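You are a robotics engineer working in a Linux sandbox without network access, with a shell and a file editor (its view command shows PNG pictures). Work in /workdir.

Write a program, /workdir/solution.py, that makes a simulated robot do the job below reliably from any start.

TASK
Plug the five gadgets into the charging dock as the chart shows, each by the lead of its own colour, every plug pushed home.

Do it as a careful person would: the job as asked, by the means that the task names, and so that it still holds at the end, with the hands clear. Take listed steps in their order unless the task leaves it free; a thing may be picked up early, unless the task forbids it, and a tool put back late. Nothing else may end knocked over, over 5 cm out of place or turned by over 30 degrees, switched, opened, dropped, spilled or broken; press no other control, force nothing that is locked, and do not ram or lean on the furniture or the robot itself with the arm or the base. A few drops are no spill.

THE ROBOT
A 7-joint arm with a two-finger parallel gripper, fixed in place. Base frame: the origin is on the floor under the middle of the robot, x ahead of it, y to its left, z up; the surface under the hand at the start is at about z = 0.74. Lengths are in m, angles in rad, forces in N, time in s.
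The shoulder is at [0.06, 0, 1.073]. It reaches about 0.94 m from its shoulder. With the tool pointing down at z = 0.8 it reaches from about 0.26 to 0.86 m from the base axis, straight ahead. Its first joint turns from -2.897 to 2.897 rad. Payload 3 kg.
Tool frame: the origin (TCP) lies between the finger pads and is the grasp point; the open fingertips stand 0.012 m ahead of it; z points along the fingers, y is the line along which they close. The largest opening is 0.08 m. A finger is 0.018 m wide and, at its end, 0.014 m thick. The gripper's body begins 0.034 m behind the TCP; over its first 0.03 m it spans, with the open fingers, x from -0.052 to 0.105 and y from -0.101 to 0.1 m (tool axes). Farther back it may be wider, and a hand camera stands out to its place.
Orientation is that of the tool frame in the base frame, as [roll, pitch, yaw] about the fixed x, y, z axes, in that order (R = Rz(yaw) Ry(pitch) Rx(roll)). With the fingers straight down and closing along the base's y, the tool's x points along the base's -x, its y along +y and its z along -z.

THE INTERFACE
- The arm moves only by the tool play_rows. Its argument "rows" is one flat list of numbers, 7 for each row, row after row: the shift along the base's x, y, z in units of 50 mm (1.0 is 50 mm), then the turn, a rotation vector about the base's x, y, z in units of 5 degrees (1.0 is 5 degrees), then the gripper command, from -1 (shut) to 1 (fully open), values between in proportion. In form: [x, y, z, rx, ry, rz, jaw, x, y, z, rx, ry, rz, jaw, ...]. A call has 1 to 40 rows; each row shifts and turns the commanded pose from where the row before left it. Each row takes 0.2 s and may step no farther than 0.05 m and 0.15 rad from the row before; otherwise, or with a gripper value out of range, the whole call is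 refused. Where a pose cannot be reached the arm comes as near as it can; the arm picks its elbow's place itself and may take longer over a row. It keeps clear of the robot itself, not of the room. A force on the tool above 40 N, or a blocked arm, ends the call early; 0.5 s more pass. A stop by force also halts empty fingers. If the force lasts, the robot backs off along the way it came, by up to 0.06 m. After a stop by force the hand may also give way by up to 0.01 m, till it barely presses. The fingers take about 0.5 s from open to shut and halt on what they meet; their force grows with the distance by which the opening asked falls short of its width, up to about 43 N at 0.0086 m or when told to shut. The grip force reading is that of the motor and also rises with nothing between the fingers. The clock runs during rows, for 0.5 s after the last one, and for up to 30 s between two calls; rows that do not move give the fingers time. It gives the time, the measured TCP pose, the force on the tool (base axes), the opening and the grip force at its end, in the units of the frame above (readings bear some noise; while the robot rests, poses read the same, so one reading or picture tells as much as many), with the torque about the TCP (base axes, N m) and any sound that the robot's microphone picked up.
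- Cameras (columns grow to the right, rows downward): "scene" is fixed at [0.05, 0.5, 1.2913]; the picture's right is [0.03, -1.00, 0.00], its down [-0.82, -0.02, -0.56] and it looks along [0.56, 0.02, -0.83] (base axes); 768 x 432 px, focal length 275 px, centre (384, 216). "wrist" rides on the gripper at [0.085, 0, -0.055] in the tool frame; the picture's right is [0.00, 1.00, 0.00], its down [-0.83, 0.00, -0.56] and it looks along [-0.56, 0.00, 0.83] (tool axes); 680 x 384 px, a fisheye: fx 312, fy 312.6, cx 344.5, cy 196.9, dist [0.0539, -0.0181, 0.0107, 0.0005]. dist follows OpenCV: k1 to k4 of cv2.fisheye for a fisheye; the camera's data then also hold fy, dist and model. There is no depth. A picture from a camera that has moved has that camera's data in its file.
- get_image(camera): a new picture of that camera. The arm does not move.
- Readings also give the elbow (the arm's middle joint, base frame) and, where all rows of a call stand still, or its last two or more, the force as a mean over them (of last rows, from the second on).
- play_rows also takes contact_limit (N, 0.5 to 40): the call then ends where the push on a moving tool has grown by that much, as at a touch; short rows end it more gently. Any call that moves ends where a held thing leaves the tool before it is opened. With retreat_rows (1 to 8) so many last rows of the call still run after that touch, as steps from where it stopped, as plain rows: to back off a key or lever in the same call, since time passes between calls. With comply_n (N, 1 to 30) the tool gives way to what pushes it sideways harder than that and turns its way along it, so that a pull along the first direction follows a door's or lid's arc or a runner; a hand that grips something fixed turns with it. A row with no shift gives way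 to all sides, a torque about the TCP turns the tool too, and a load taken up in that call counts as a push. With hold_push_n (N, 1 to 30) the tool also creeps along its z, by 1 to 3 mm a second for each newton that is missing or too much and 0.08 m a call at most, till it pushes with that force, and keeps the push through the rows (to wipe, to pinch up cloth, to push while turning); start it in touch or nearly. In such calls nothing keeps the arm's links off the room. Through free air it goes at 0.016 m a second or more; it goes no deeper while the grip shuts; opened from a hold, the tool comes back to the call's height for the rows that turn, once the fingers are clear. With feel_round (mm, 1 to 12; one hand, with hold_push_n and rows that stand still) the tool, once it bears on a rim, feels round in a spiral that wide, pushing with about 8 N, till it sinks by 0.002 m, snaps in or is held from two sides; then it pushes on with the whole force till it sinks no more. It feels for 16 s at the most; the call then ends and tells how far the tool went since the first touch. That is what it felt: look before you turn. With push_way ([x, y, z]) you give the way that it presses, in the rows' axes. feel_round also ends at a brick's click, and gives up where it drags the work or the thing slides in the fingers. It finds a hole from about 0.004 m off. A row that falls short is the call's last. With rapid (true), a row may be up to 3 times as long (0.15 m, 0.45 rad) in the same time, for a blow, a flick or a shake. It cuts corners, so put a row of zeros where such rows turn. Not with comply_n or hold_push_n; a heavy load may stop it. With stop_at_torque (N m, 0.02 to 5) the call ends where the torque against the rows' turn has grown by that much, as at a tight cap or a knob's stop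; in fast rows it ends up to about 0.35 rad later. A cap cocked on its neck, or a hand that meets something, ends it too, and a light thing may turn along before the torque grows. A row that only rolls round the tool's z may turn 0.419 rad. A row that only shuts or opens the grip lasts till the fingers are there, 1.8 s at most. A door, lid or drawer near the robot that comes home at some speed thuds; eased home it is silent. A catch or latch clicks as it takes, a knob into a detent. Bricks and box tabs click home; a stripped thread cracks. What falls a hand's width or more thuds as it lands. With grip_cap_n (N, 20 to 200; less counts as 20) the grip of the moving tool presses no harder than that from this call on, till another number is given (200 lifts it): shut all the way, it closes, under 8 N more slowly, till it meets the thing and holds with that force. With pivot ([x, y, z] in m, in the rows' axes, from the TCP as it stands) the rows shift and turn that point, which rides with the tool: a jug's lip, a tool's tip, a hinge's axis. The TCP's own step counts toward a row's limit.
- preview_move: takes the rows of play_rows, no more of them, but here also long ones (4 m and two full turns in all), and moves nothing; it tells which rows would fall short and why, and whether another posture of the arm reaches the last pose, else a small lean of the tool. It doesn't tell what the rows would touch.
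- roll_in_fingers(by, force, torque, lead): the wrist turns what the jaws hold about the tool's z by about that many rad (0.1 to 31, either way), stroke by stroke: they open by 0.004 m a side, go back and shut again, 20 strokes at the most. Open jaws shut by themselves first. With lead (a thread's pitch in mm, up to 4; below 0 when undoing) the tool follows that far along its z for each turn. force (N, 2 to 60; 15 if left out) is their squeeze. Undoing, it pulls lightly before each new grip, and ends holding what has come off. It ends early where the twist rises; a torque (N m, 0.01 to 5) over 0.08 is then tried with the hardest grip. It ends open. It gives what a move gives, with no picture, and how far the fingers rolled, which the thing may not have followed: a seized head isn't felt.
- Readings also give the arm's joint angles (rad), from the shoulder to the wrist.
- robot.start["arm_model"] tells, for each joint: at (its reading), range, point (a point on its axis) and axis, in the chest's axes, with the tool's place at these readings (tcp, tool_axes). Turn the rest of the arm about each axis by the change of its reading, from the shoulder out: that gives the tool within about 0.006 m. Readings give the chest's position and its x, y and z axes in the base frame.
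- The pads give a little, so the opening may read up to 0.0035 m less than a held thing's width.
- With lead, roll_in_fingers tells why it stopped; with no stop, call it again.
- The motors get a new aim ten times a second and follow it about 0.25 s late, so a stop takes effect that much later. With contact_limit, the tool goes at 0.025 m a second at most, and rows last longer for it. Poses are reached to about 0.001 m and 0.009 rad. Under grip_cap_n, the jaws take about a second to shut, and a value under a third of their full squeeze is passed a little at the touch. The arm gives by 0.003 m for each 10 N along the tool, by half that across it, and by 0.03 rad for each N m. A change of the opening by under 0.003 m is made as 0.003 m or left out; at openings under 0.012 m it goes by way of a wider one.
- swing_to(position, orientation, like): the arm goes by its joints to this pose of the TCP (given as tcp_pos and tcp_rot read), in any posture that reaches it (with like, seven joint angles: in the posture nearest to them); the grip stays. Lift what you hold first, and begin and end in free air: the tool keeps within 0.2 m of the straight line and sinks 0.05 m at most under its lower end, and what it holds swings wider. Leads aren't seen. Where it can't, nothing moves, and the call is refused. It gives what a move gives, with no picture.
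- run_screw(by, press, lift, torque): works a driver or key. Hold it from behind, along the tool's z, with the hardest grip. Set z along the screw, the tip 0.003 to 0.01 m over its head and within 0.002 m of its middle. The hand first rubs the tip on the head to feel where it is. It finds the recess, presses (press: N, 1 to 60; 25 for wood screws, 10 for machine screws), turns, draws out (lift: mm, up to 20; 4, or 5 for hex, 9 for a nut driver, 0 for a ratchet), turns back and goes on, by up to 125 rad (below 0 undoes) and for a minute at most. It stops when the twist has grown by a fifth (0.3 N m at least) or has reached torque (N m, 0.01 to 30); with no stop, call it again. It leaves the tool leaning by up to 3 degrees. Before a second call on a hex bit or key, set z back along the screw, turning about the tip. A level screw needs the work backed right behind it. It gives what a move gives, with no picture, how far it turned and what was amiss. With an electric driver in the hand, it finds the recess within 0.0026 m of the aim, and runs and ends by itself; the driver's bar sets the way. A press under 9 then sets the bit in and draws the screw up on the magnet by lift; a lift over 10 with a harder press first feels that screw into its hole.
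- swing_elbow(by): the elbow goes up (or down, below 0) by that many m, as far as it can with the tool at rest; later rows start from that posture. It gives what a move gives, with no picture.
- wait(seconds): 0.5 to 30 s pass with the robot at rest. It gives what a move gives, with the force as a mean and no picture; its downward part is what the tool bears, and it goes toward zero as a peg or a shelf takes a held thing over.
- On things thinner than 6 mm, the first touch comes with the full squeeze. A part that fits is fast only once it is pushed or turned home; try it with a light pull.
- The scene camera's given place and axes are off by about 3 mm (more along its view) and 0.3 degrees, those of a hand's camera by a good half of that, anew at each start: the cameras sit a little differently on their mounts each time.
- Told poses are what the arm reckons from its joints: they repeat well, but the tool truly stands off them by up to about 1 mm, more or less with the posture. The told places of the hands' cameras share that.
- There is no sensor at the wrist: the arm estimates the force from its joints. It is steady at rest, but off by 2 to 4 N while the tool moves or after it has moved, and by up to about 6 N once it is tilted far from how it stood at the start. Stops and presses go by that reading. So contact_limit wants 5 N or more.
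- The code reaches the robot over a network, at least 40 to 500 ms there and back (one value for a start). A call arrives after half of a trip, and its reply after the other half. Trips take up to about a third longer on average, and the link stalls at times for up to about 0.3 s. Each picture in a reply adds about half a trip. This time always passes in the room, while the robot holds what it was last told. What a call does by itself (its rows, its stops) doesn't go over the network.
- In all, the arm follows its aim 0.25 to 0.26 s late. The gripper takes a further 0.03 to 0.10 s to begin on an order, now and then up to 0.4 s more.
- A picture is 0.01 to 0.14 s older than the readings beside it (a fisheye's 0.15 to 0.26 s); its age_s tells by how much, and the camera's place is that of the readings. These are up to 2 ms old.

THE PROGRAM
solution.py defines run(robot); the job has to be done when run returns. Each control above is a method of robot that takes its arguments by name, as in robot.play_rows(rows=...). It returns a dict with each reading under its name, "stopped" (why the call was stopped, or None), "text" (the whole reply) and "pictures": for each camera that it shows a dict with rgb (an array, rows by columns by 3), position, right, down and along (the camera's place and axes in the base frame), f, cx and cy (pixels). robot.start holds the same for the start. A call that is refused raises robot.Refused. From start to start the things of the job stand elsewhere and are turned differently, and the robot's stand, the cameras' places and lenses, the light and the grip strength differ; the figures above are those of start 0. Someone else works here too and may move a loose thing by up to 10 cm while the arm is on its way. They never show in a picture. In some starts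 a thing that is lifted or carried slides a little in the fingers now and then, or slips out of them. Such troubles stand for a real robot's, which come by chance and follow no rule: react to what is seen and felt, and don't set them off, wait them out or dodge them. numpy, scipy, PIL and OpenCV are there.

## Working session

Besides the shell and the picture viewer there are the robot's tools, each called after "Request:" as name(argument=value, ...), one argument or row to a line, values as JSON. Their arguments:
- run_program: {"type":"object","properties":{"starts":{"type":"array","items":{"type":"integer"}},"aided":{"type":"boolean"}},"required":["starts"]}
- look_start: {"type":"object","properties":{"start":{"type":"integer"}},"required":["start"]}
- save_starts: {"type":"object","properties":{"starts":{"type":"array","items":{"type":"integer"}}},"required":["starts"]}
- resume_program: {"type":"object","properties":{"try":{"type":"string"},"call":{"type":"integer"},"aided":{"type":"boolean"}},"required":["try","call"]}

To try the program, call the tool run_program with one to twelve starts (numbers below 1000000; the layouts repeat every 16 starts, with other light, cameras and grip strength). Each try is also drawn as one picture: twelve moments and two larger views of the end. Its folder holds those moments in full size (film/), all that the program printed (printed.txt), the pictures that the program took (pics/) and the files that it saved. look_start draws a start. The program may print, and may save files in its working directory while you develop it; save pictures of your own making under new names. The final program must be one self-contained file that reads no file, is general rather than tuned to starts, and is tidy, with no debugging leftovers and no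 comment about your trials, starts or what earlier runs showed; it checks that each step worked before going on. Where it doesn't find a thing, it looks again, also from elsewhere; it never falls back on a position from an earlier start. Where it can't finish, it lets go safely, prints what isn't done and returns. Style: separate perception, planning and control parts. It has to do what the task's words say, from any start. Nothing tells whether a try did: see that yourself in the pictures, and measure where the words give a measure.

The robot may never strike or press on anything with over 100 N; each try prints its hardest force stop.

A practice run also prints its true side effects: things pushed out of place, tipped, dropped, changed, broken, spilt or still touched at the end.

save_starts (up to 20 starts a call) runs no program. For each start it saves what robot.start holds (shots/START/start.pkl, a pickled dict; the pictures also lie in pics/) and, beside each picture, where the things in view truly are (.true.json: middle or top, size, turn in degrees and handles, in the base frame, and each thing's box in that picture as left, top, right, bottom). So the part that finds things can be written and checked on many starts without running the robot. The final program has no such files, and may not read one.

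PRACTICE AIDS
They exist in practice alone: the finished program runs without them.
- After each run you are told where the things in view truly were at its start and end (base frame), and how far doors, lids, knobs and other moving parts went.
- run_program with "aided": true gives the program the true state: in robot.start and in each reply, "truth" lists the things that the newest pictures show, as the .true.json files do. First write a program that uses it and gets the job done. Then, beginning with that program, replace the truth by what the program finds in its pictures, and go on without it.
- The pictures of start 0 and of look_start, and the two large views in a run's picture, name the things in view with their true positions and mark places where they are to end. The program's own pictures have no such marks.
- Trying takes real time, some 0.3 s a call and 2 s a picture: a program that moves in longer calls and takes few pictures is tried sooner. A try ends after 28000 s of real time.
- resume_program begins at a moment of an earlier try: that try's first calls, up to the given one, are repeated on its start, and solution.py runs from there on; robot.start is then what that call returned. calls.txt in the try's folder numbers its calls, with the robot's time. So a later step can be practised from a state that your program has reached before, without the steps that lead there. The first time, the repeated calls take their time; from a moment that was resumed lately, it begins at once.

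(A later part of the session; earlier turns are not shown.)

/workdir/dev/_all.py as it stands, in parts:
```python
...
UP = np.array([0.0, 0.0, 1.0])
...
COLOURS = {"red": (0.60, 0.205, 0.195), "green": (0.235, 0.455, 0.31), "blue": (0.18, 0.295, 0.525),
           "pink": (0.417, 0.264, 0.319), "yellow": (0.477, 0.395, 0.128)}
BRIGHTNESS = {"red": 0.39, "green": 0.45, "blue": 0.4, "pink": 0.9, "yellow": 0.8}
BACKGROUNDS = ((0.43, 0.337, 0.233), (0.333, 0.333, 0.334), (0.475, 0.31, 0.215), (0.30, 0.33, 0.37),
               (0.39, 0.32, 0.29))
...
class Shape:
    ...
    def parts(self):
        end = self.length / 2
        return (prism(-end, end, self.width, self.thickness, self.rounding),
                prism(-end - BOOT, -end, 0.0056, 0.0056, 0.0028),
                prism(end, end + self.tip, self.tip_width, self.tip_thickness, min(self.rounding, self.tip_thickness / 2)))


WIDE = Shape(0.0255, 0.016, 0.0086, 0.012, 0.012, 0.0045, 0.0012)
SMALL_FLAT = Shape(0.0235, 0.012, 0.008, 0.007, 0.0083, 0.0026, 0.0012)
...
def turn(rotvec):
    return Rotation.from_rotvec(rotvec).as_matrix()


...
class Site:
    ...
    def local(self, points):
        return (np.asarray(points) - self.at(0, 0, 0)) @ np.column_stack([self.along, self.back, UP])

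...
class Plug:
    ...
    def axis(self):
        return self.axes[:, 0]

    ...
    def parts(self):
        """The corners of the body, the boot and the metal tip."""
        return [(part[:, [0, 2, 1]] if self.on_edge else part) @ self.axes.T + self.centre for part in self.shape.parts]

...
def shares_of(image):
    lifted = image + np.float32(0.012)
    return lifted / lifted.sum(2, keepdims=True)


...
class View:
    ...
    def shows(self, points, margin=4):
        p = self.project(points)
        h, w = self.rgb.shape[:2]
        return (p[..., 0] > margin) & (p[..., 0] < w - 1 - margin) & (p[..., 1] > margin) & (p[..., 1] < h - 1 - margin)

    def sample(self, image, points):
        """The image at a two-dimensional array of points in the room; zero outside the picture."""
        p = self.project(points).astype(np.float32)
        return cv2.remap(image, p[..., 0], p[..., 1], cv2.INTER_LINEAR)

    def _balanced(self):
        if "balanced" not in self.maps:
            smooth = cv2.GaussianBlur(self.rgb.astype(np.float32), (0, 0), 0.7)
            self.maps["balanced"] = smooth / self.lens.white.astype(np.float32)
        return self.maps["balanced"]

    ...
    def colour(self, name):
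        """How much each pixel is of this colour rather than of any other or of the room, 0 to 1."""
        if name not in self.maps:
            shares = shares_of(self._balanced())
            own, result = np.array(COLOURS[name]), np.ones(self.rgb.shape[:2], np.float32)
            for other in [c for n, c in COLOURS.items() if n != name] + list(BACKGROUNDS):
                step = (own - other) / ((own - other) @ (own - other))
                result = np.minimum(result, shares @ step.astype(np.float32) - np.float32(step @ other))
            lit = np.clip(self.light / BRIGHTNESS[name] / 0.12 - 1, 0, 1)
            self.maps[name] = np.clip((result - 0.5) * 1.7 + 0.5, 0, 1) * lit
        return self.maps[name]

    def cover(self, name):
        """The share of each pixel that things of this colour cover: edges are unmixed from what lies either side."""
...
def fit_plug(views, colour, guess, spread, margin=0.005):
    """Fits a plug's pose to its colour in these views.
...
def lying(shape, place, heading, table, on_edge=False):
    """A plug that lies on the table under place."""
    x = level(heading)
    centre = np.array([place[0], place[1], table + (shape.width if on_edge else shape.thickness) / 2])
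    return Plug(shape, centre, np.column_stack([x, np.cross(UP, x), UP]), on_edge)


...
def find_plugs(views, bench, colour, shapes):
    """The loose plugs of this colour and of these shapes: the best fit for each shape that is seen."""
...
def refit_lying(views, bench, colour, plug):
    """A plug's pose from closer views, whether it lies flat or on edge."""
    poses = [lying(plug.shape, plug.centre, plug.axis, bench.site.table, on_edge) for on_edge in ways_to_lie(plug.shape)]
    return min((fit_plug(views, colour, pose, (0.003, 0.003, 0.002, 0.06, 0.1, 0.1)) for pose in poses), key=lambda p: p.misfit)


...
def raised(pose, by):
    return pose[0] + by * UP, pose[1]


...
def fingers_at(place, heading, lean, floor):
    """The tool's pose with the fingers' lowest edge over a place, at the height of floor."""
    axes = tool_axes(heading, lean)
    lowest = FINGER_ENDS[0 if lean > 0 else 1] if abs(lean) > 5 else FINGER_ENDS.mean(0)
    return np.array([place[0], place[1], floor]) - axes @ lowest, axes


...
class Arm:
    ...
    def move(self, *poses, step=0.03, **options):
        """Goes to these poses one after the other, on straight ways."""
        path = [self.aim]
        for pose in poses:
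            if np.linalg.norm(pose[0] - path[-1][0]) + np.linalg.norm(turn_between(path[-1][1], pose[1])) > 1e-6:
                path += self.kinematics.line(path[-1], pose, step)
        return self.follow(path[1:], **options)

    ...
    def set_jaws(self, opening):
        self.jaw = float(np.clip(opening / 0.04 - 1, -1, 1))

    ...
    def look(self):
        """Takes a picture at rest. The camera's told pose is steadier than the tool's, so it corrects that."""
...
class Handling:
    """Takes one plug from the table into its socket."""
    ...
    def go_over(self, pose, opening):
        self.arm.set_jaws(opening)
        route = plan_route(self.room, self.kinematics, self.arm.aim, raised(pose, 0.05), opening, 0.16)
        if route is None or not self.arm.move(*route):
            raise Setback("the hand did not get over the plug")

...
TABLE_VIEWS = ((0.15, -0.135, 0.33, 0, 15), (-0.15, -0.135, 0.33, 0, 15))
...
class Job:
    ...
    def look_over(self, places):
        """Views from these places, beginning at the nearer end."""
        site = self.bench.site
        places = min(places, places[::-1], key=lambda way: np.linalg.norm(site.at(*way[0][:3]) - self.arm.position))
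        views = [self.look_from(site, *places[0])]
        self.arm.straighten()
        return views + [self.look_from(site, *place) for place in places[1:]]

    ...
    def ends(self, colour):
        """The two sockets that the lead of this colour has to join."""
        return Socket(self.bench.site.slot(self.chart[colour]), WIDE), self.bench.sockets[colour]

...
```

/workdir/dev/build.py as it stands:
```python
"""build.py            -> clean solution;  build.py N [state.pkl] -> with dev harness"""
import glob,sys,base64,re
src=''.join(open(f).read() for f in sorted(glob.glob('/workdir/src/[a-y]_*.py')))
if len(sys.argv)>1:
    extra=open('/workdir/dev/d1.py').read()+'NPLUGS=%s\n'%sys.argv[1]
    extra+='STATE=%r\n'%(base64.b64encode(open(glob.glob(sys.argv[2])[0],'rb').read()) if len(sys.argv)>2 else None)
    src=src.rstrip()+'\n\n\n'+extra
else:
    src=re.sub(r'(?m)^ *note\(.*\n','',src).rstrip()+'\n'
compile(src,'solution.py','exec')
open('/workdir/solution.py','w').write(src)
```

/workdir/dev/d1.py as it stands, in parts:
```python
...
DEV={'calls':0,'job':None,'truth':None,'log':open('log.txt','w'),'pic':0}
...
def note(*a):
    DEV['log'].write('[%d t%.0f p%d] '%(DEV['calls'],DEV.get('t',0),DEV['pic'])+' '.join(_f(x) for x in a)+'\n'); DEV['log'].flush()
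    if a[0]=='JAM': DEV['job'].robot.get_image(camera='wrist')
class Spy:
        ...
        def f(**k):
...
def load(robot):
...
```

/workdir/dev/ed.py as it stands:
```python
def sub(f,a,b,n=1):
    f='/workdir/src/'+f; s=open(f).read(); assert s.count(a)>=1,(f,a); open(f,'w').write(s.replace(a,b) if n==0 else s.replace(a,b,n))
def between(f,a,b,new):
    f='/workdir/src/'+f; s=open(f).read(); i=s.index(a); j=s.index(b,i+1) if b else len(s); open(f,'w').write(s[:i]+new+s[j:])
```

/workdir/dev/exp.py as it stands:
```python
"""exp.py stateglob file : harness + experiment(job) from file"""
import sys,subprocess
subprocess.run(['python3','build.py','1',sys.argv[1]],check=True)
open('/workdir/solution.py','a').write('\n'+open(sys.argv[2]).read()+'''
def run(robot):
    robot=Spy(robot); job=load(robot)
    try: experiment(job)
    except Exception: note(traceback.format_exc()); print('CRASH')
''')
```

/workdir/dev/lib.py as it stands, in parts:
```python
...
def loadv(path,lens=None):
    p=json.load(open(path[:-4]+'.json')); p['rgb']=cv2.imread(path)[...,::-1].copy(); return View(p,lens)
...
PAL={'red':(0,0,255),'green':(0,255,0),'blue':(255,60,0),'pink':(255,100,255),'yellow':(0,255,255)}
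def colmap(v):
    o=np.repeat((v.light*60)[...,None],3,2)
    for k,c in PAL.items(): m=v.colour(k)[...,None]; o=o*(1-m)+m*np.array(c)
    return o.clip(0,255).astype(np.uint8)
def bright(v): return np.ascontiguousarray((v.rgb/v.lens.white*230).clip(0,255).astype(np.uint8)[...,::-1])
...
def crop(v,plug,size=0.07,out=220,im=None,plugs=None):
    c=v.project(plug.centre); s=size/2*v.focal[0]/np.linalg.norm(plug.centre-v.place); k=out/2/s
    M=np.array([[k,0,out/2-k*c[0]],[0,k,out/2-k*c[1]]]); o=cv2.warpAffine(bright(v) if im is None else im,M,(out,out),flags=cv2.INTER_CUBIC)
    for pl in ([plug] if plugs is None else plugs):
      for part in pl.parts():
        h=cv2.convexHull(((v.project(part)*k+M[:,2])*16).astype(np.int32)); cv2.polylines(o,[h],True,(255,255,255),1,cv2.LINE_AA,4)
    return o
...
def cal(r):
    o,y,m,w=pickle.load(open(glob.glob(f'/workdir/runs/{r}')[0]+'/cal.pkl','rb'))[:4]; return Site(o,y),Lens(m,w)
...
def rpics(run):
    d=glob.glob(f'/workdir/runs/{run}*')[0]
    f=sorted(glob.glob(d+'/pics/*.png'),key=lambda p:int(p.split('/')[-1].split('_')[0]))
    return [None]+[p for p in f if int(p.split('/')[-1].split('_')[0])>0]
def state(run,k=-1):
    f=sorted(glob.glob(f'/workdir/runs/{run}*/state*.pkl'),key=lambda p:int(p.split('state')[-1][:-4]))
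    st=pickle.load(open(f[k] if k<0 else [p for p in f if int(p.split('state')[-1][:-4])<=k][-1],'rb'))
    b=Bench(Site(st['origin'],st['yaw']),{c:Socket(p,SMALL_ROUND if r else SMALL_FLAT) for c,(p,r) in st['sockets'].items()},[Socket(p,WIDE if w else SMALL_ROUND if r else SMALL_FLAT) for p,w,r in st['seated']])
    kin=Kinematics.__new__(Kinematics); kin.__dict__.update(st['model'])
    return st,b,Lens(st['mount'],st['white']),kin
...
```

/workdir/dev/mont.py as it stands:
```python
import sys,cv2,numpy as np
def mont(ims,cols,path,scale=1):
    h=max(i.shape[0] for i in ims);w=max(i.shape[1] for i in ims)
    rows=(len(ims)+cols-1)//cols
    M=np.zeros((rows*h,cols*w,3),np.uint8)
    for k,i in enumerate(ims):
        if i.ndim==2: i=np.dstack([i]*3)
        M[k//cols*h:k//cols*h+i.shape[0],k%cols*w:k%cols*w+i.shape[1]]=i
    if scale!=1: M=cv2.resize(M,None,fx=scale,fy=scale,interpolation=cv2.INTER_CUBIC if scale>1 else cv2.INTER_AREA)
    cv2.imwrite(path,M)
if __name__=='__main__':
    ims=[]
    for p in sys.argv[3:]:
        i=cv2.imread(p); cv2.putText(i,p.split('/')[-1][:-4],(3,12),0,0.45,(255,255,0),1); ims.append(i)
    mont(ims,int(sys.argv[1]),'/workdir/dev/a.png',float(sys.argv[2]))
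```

View /workdir/dev/a.png

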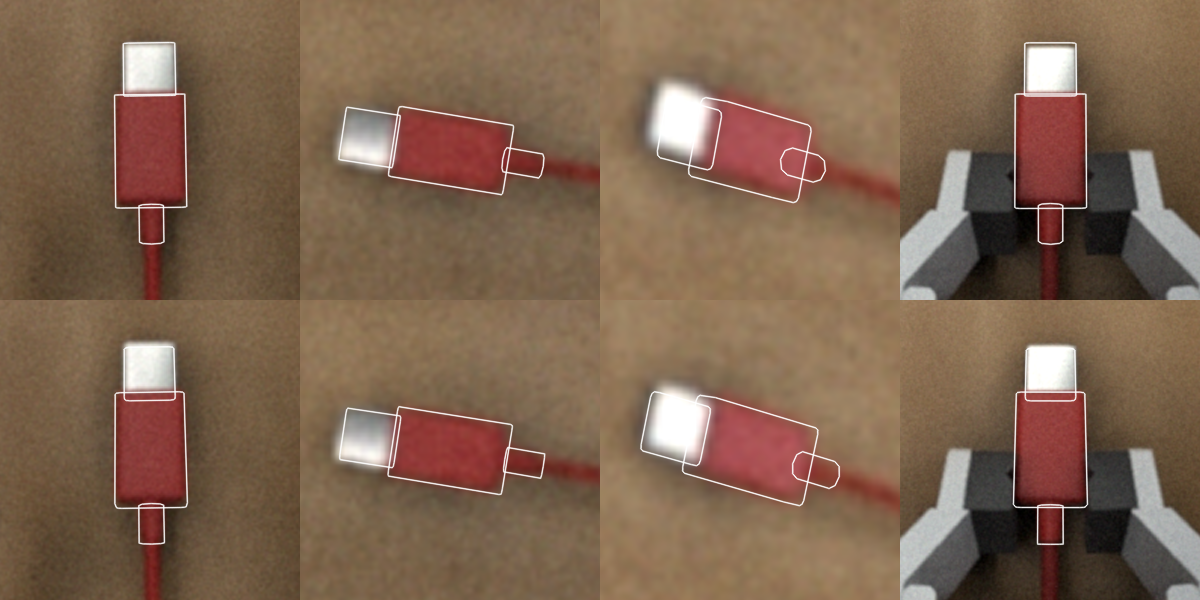

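```bash
cd /workdir/dev; ls -d ../runs/02[0-5]*/cal.pkl ../runs/01*/cal.pkl 2>/dev/null | tr '\n' ' '; cat > t21.py <<'E'
from lib import *
rows=[]
for d in sorted(glob.glob('/workdir/runs/02[1-5]*')):
    if not os.path.exists(d+'/cal.pkl'): continue
    k=int(d.split('start')[-1]); site,lens=cal(os.path.basename(d))
    things={t['name']:t for j in glob.glob(f'/workdir/shots/{k}/pics/*.true.json') for t in json.load(open(j))['things']}
    fs=sorted(glob.glob(d+'/pics/*wrist.png'))[:9]
    for p in fs:
        v=loadv(p,lens); im=v._balanced()
        for n,t in things.items():
            if n.endswith('plug'):
                c=np.array(t['centre'])+0.003*UP
                if not v.shows(c,15): continue
                px=v.sample(im,c[None,None])[0,0]; rows.append((k,n.split()[1],n[0],*(px+0.012)/(px+0.012).sum(),px.mean()))
pickle.dump(rows,open('cols.pkl','wb'))
o=np.full((700,1000,3),40,np.uint8)
P=lambda r,g,b:(int((r-0.1)*1600),int(250+(b-g)*-1300))
for k,c,w,r,g,b,l in rows: cv2.circle(o,P(r,g,b),2+int(l*3),PAL[c],1)
for c in list(COLOURS.values())+list(BACKGROUNDS): cv2.drawMarker(o,P(*c),(255,255,255),0,14,2)
cv2.imwrite('a.png',o); print(len(rows))
E
python3 t21.py
```

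```text
../runs/021_start0/cal.pkl ../runs/021_start13/cal.pkl ../runs/021_start4/cal.pkl ../runs/021_start5/cal.pkl ../runs/022_start10/cal.pkl ../runs/022_start11/cal.pkl ../runs/022_start15/cal.pkl ../runs/022_start3/cal.pkl ../runs/022_start8/cal.pkl ../runs/022_start9/cal.pkl ../runs/023_start0/cal.pkl ../runs/024_start0/cal.pkl ../runs/025_start0/cal.pkl 682
```

View /workdir/dev/a.png

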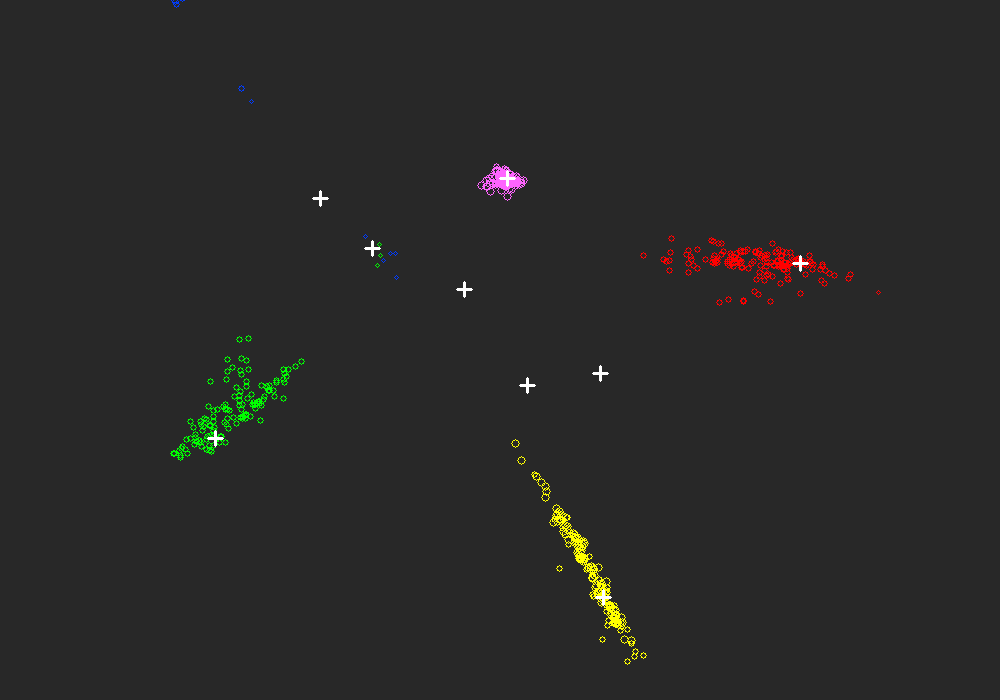

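```bash
cd /workdir/dev; python3 - <<'E'
from ed import *
sub('b_cam.py','''            shares = shares_of(self._balanced())
            own, result''','''            gloss = np.clip(self.light - 0.85 * BRIGHTNESS[name], 0, GLOSS)
            shares = shares_of(np.maximum(self._balanced() - gloss[..., None], 0))
            own, result''')
sub('a_head.py','BACKGROUNDS =','GLOSS = 0.15                                    # the most white that a glint is taken to add\nBACKGROUNDS =')
E
cat > t22.py <<'E'
import lib
from lib import *
import _all
for G in (0.0,0.15,0.22):
  _all.GLOSS=G; vals={c:[] for c in COLOURS}; area={c:0 for c in COLOURS}; ims=[]
  for d in sorted(glob.glob('/workdir/runs/02[1-3]*')):
    k=int(d.split('start')[-1]); site,lens=cal(os.path.basename(d))
    things={t['name']:t for j in glob.glob(f'/workdir/shots/{k}/pics/*.true.json') for t in json.load(open(j))['things']}
    for p in sorted(glob.glob(d+'/pics/*wrist.png'))[:9]:
        v=loadv(p,lens)
        for c in COLOURS: area[c]+=int((v.colour(c)>0.5).sum())
        for n,t in things.items():
            if n.endswith('plug'):
                c=np.array(t['centre'])+0.003*UP
                if v.shows(c,15): vals[n.split()[1]].append(v.sample(v.colour(n.split()[1]),c[None,None])[0,0])
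  print(G,{c:(int((np.array(x)<0.5).sum()),int((np.array(x)<0.8).sum()),len(x),area[c]//1000) for c,x in vals.items()})
_all.GLOSS=0.15
st,b,lens,kin=state('037'); ims=[]
for r,k in (('037',3),('036',6),('036',14)):
    v=loadv(rpics(r)[k],lens); ims+=[bright(v),colmap(v)]
mont(ims,2,'a.png')
E
python3 t22.py
```

```text
0.0 {'red': (7, 29, 131, 506), 'green': (1, 12, 109, 418), 'blue': (7, 7, 93, 253), 'pink': (0, 0, 111, 439), 'yellow': (8, 23, 132, 374)}
0.15 {'red': (0, 0, 131, 540), 'green': (1, 1, 109, 422), 'blue': (6, 7, 93, 264), 'pink': (0, 0, 111, 439), 'yellow': (6, 13, 132, 375)}
0.22 {'red': (0, 0, 131, 541), 'green': (1, 1, 109, 423), 'blue': (6, 7, 93, 264), 'pink': (0, 0, 111, 439), 'yellow': (6, 13, 132, 375)}
```

View /workdir/dev/a.png

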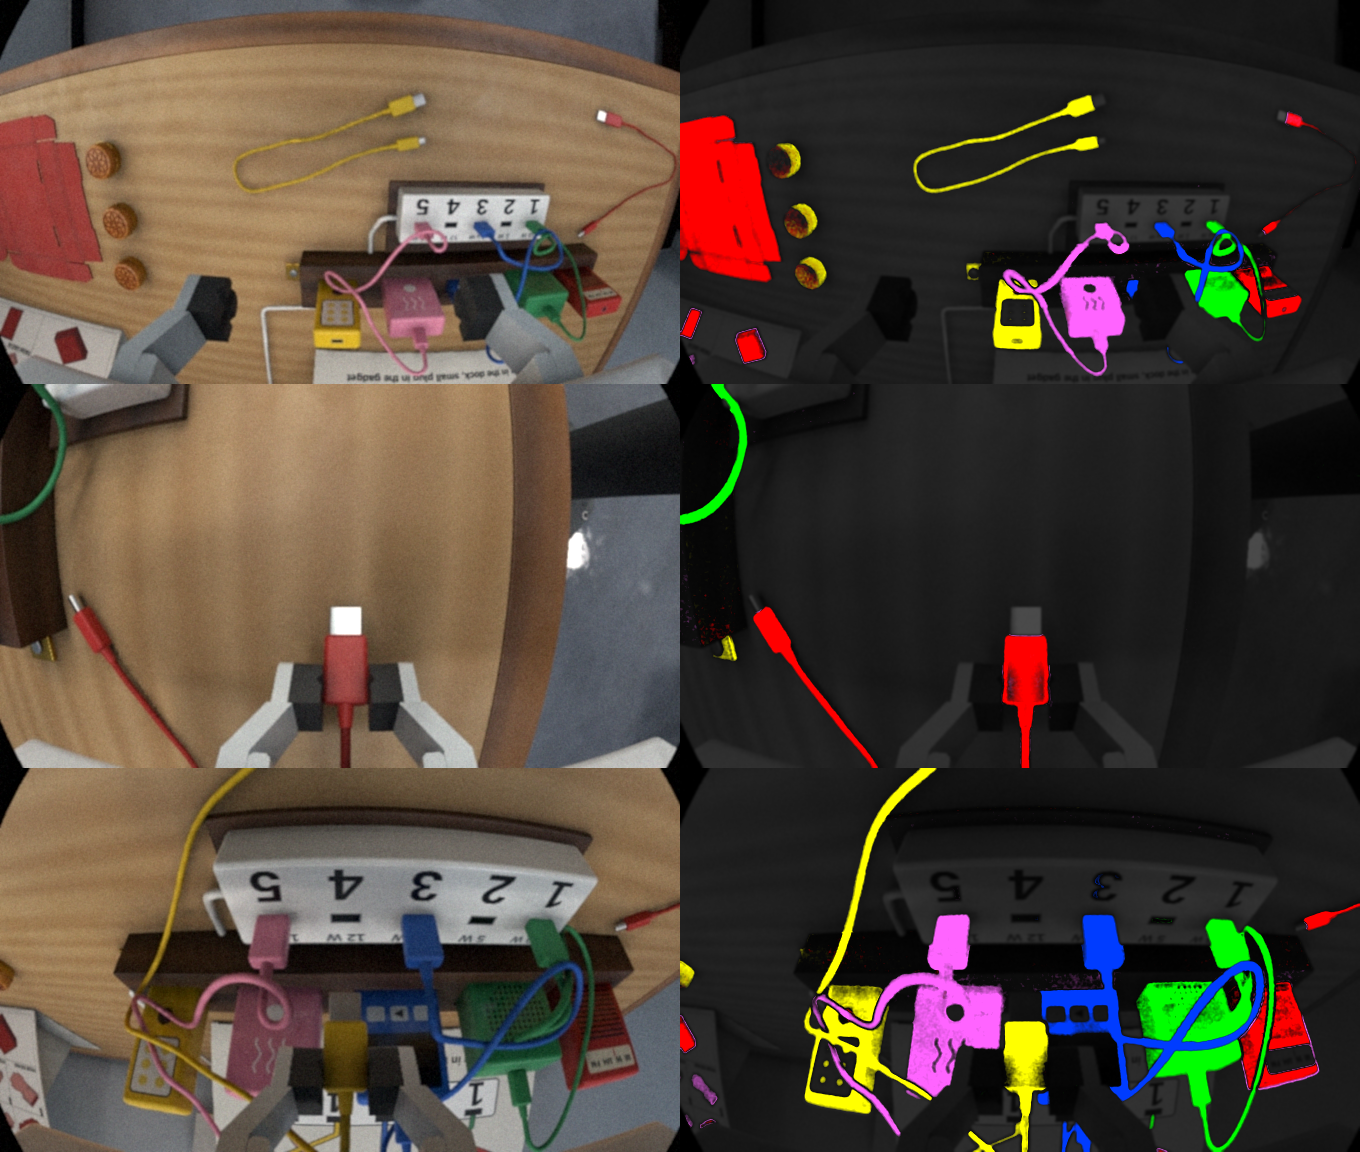

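```bash
cd /workdir/dev; cat > x3.py <<'E'
def experiment(job):
    arm=job.arm; views=job.look_over(TABLE_VIEWS); out=[]
    for colour,shape in (('red',WIDE),('yellow',WIDE),('yellow',SMALL_FLAT)):
        plug=find_plugs(views,job.bench,colour,[e.shape for e in job.ends(colour)])[shape]
        h=Handling(arm,job.bench,views,colour,job.ends(colour)[0],None); DEV['h']=None
        low=lambda lean: fingers_at(plug.hold,plug.axis,lean,h.table+0.002)
        h.go_over(raised(low(46),0.02),0.05); p0=DEV['pic']+1
        over=raised(low(46),0.06)
        for s in (0,0.07,-0.07):
            arm.move((over[0]+s*over[1][:,1]+abs(s)*0.3*UP,over[1])); v=arm.look()
            if s==0: plug=refit_lying([v],job.bench,colour,plug)
        arm.move(over); arm.move(raised(low(0),0.04)); arm.look(); arm.set_jaws(0.03)
        for lean in (0,20):
            arm.move(low(lean),step=0.005,contact_limit=8); arm.look()
        arm.move(raised(low(46),0.012),step=0.005,contact_limit=8); arm.look()
        o=job.robot.get_image(camera='wrist'); t=[t for t in o['truth'] if t['name']==('wide ' if shape==WIDE else 'small ')+colour+' plug'][0]
        out.append((colour,shape==WIDE,p0,plug.centre,plug.axis,t)); note(t)
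        arm.move(raised(arm.aim,0.08))
    pickle.dump(out,open('out.pkl','wb'))
E
python3 -c "
from ed import *
sub('b_cam.py','0.85 * BRIGHTNESS','0.7 * BRIGHTNESS')"; sed -i 's/for G in (0.0,0.15,0.22)/for G in (0.15,0.2)/' t22.py; python3 t22.py; python3 exp.py '../runs/036*/state471.pkl' x3.py
```

```text
0.15 {'red': (0, 0, 131, 588), 'green': (1, 1, 109, 432), 'blue': (6, 7, 93, 275), 'pink': (0, 0, 111, 440), 'yellow': (1, 3, 132, 381)}
0.2 {'red': (0, 0, 131, 602), 'green': (1, 1, 109, 432), 'blue': (6, 6, 93, 277), 'pink': (0, 0, 111, 440), 'yellow': (0, 3, 132, 381)}
```

Request:
resume_program(
  try="036_start0",
  call=471,
  aided=true,
)

```text
start 0: the program ran to its end; ended at 878 s after 84 calls; force stops 0; side effects: none; picture: runs/039_start0/film.png
truly, at the start (base frame, m): red lead middle [0.278, 0.75, 0.742]; wide red plug middle [0.317, 0.641, 0.744], turned 37.0 degrees; small red plug middle [0.354, 0.662, 0.745], turned -69.0 degrees; green lead middle [0.581, 0.187, 0.742]; wide green plug middle [0.497, 0.266, 0.744], turned -110.0 degrees; small green plug middle [0.532, 0.29, 0.744], turned 124.0 degrees; blue lead middle [0.259, 0.536, 0.743]; wide blue plug middle [0.318, 0.437, 0.744], turned 20.0 degrees; small blue plug middle [0.348, 0.467, 0.744], turned -56.0 degrees; pink lead middle [0.187, 0.64, 0.742]; wide pink plug middle [0.267, 0.556, 0.744], turned -26.0 degrees; small pink plug middle [0.291, 0.591, 0.744], turned -36.0 degrees; yellow lead middle [0.561, 0.315, 0.742]; wide yellow plug middle [0.45, 0.351, 0.744], turned 142.0 degrees; small yellow plug middle [0.474, 0.385, 0.744], turned 143.0 degrees; music player middle [0.529, 0.557, 0.798], turned -45.0 degrees
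truly, at the end (base frame, m): red lead middle [0.212, 0.667, 0.744]; wide red plug middle [0.243, 0.548, 0.748], turned 127.0 degrees; small red plug middle [0.35, 0.658, 0.745], turned -8.0 degrees; green lead middle [0.431, 0.591, 0.82]; wide green plug middle [0.425, 0.549, 0.785], turned 43.0 degrees; small green plug middle [0.473, 0.613, 0.846], turned -132.0 degrees; blue lead middle [0.475, 0.549, 0.837]; wide blue plug middle [0.473, 0.501, 0.785], turned 46.0 degrees; small blue plug middle [0.529, 0.558, 0.861], turned 45.0 degrees; pink lead middle [0.592, 0.453, 0.825]; wide pink plug middle [0.521, 0.453, 0.785], turned 45.0 degrees; small pink plug middle [0.584, 0.502, 0.859], turned 42.0 degrees; yellow lead middle [0.562, 0.318, 0.742]; wide yellow plug middle [0.449, 0.352, 0.744], turned 96.0 degrees; small yellow plug middle [0.474, 0.385, 0.744], turned 150.0 degrees; hand warmer middle [0.584, 0.502, 0.797], turned -45.0 degrees
```

```bash
cd /workdir/dev; cat ../runs/039*/log.txt | cut -c1-200; cat > t23.py <<'E'
from lib import *
st,b,lens,kin=state('037'); f=rpics('039'); site=b.site
names=['over','sideL','sideR','up0','low0','low20','low46']
for col,wide,p0,c,ax,t in pickle.load(open(glob.glob('/workdir/runs/039*/out.pkl')[0],'rb')):
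    vs=[loadv(f[p0+i],lens) for i in range(7)]; g=lying(WIDE if wide else SMALL_FLAT,c,ax,site.table)
    print(col,wide,'true',t['tilt'],t['centre'][2])
    for use in ([0],[0,1],[0,2],[1,2],[0,3],[3,6],[4,6],[5,6],[0,1,6]):
        pl=fit_plug([vs[i] for i in use],col,g,(0.003,0.003,0.005,0.1,0.3,0.1))
        print('  ',[names[i] for i in use],'z%.1f p%.1f roll%.1f m%.3f'%(site.local(pl.centre)[2]*1000,np.degrees(np.arcsin(pl.axis[2])),np.degrees(pl.axes[2,1]),pl.misfit))
E
python3 t23.py
```

```text
[504 t818 p11] {'name': 'wide red plug', 'centre': [0.243, 0.548, 0.748], 'size': [0.009, 0.016, 0.046], 'yaw': 127.0, 'tilt': 75, 'foot_top_z': [0.738, 0.758]}
[529 t848 p19] {'name': 'wide yellow plug', 'centre': [0.449, 0.352, 0.744], 'size': [0.009, 0.016, 0.046], 'yaw': 96.0, 'tilt': 90, 'foot_top_z': [0.74, 0.749]}
[545 t870 p23] STOP stopped in row 5: the force on the tool changed by as much as was asked; the commanded pose now lies [0.4, 2.0, 5.4]
[548 t873 p24] STOP stopped in row 6: the force on the tool changed by as much as was asked; the commanded pose now lies [2.0, 0.6, 6.7]
[554 t877 p27] {'name': 'small yellow plug', 'centre': [0.474, 0.385, 0.744], 'size': [0.008, 0.012, 0.039], 'yaw': 150.0, 'tilt': 90, 'foot_top_z': [0.74, 0.748]}
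red True true 75 0.748
   ['over'] z8.1 p-3.2 roll-0.1 m0.034
   ['over', 'sideL'] z8.0 p-5.8 roll0.3 m0.179
   ['over', 'sideR'] z8.8 p-5.7 roll-0.6 m0.190
   ['sideL', 'sideR'] z8.2 p-5.5 roll-1.1 m0.316
   ['over', 'up0'] z7.1 p-14.5 roll-0.6 m0.024
   ['up0', 'low46'] z7.6 p-12.8 roll-0.5 m0.027
   ['low0', 'low46'] z7.4 p-11.8 roll-1.3 m0.028
   ['low20', 'low46'] z7.5 p-12.1 roll-0.2 m0.030
   ['over', 'sideL', 'low46'] z8.2 p-6.6 roll-0.5 m0.132
yellow True true 90 0.744
   ['over'] z6.0 p-0.3 roll-0.2 m0.037
   ['over', 'sideL'] z4.2 p-0.9 roll0.6 m0.207
   ['over', 'sideR'] z4.6 p0.1 roll0.1 m0.205
   ['sideL', 'sideR'] z4.4 p1.9 roll0.9 m0.354
   ['over', 'up0'] z3.9 p-0.4 roll-0.4 m0.052
   ['up0', 'low46'] z3.9 p-1.8 roll-0.0 m0.051
   ['low0', 'low46'] z4.1 p-0.6 roll0.7 m0.090
   ['low20', 'low46'] z4.0 p-3.6 roll1.0 m0.049
   ['over', 'sideL', 'low46'] z5.1 p-0.9 roll-0.2 m0.155
yellow False true 90 0.744
   ['over'] z6.9 p1.3 roll-0.3 m0.054
   ['over', 'sideL'] z4.4 p-0.8 roll-0.7 m0.195
   ['over', 'sideR'] z3.8 p-0.6 roll0.4 m0.229
   ['sideL', 'sideR'] z4.1 p2.1 roll-1.3 m0.321
   ['over', 'up0'] z2.9 p-3.2 roll-0.2 m0.070
   ['up0', 'low46'] z4.2 p-3.4 roll0.6 m0.068
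   ['low0', 'low46'] z4.0 p-3.4 roll0.2 m0.072
   ['low20', 'low46'] z4.2 p-4.3 roll-0.1 m0.066
   ['over', 'sideL', 'low46'] z5.5 p-1.6 roll-0.7 m0.149
```

```bash
cd /workdir/dev; cat > t24.py <<'E'
from lib import *
st,b,lens,kin=state('037'); f=rpics('039'); site=b.site; ims=[]
for col,wide,p0,c,ax,t in pickle.load(open(glob.glob('/workdir/runs/039*/out.pkl')[0],'rb'))[:2]:
    vs=[loadv(f[p0+i],lens) for i in range(7)]; g=lying(WIDE if wide else SMALL_FLAT,c,ax,site.table)
    pl=fit_plug([vs[i] for i in (0,3)],col,g,(0.003,0.003,0.005,0.1,0.3,0.1))
    ims+=[crop(vs[i],pl,out=250) for i in (0,1,2,3,6)]+[crop(vs[i],pl,out=250,im=np.repeat((vs[i].cover(col)*200).astype(np.uint8)[...,None],3,2)) for i in (0,1,2,3,6)]
mont(ims,5,'a.png')
E
python3 t24.py
```

```text
(no output)
```

View /workdir/dev/a.png

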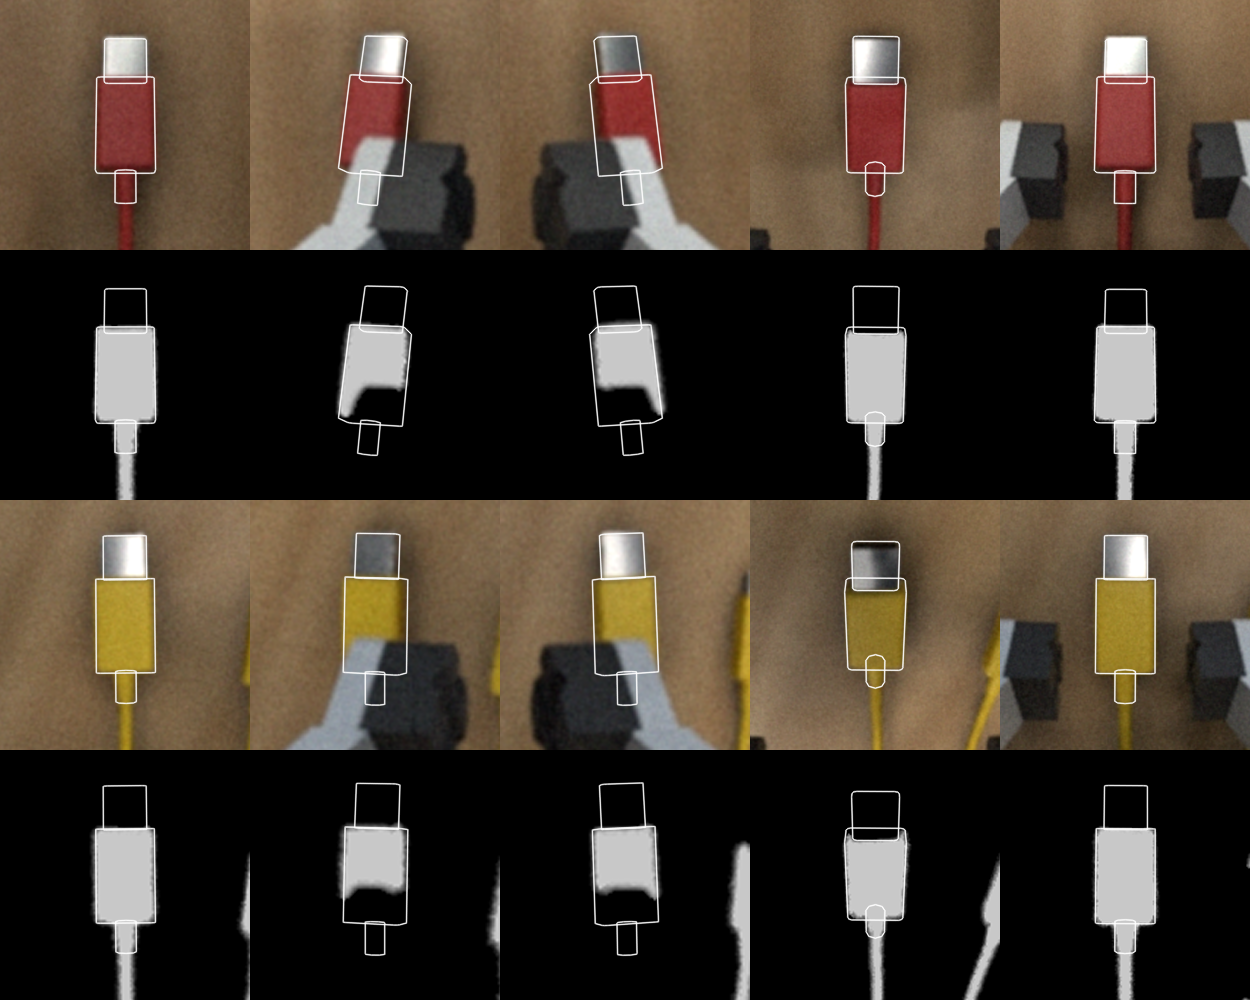

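```bash
cd /workdir/dev; sed -i 's/for use in (.*):/for use in ([3],[4],[5]):/' t23.py; python3 t23.py; cat >> t23.py <<'E'
    for i in (3,4,5):
        out=''
        for pitch in (5,0,-5,-10,-15,-20):
            h=replace(g,axes=g.axes@turn([0,-np.radians(pitch),0])); h.centre=h.centre+(site.table-np.vstack(h.parts())[:,2].min())*UP
            out+=' %d:%.3f'%(pitch,fit_plug([vs[i]],col,h,(0.004,0.003,0.0005,0.1,0.002,0.1)).misfit)
        print('     ',names[i],out)
E
python3 t23.py | grep "^      "
```

```text
red True true 75 0.748
   ['up0'] z5.7 p-16.6 roll-0.1 m0.010
   ['low0'] z6.7 p-13.8 roll-0.0 m0.013
   ['low20'] z7.2 p-16.6 roll-0.2 m0.014
yellow True true 90 0.744
   ['up0'] z3.8 p-0.2 roll-0.0 m0.057
   ['low0'] z2.1 p0.4 roll-0.1 m0.122
   ['low20'] z3.7 p-3.2 roll0.3 m0.056
yellow False true 90 0.744
   ['up0'] z4.0 p-1.5 roll0.3 m0.075
   ['low0'] z3.9 p-1.6 roll-0.4 m0.081
   ['low20'] z3.9 p-3.5 roll0.2 m0.071
      up0  5:0.162 0:0.119 -5:0.070 -10:0.044 -15:0.046 -20:0.065
      low0  5:0.275 0:0.192 -5:0.113 -10:0.057 -15:0.059 -20:0.097
      low20  5:0.157 0:0.126 -5:0.083 -10:0.048 -15:0.047 -20:0.065
      up0  5:0.063 0:0.057 -5:0.078 -10:0.102 -15:0.130 -20:0.156
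      low0  5:0.140 0:0.133 -5:0.175 -10:0.211 -15:0.259 -20:0.296
      low20  5:0.071 0:0.056 -5:0.068 -10:0.088 -15:0.122 -20:0.157
      up0  5:0.080 0:0.075 -5:0.091 -10:0.104 -15:0.123 -20:0.138
      low0  5:0.085 0:0.081 -5:0.095 -10:0.112 -15:0.130 -20:0.145
      low20  5:0.079 0:0.074 -5:0.084 -10:0.098 -15:0.111 -20:0.125
```

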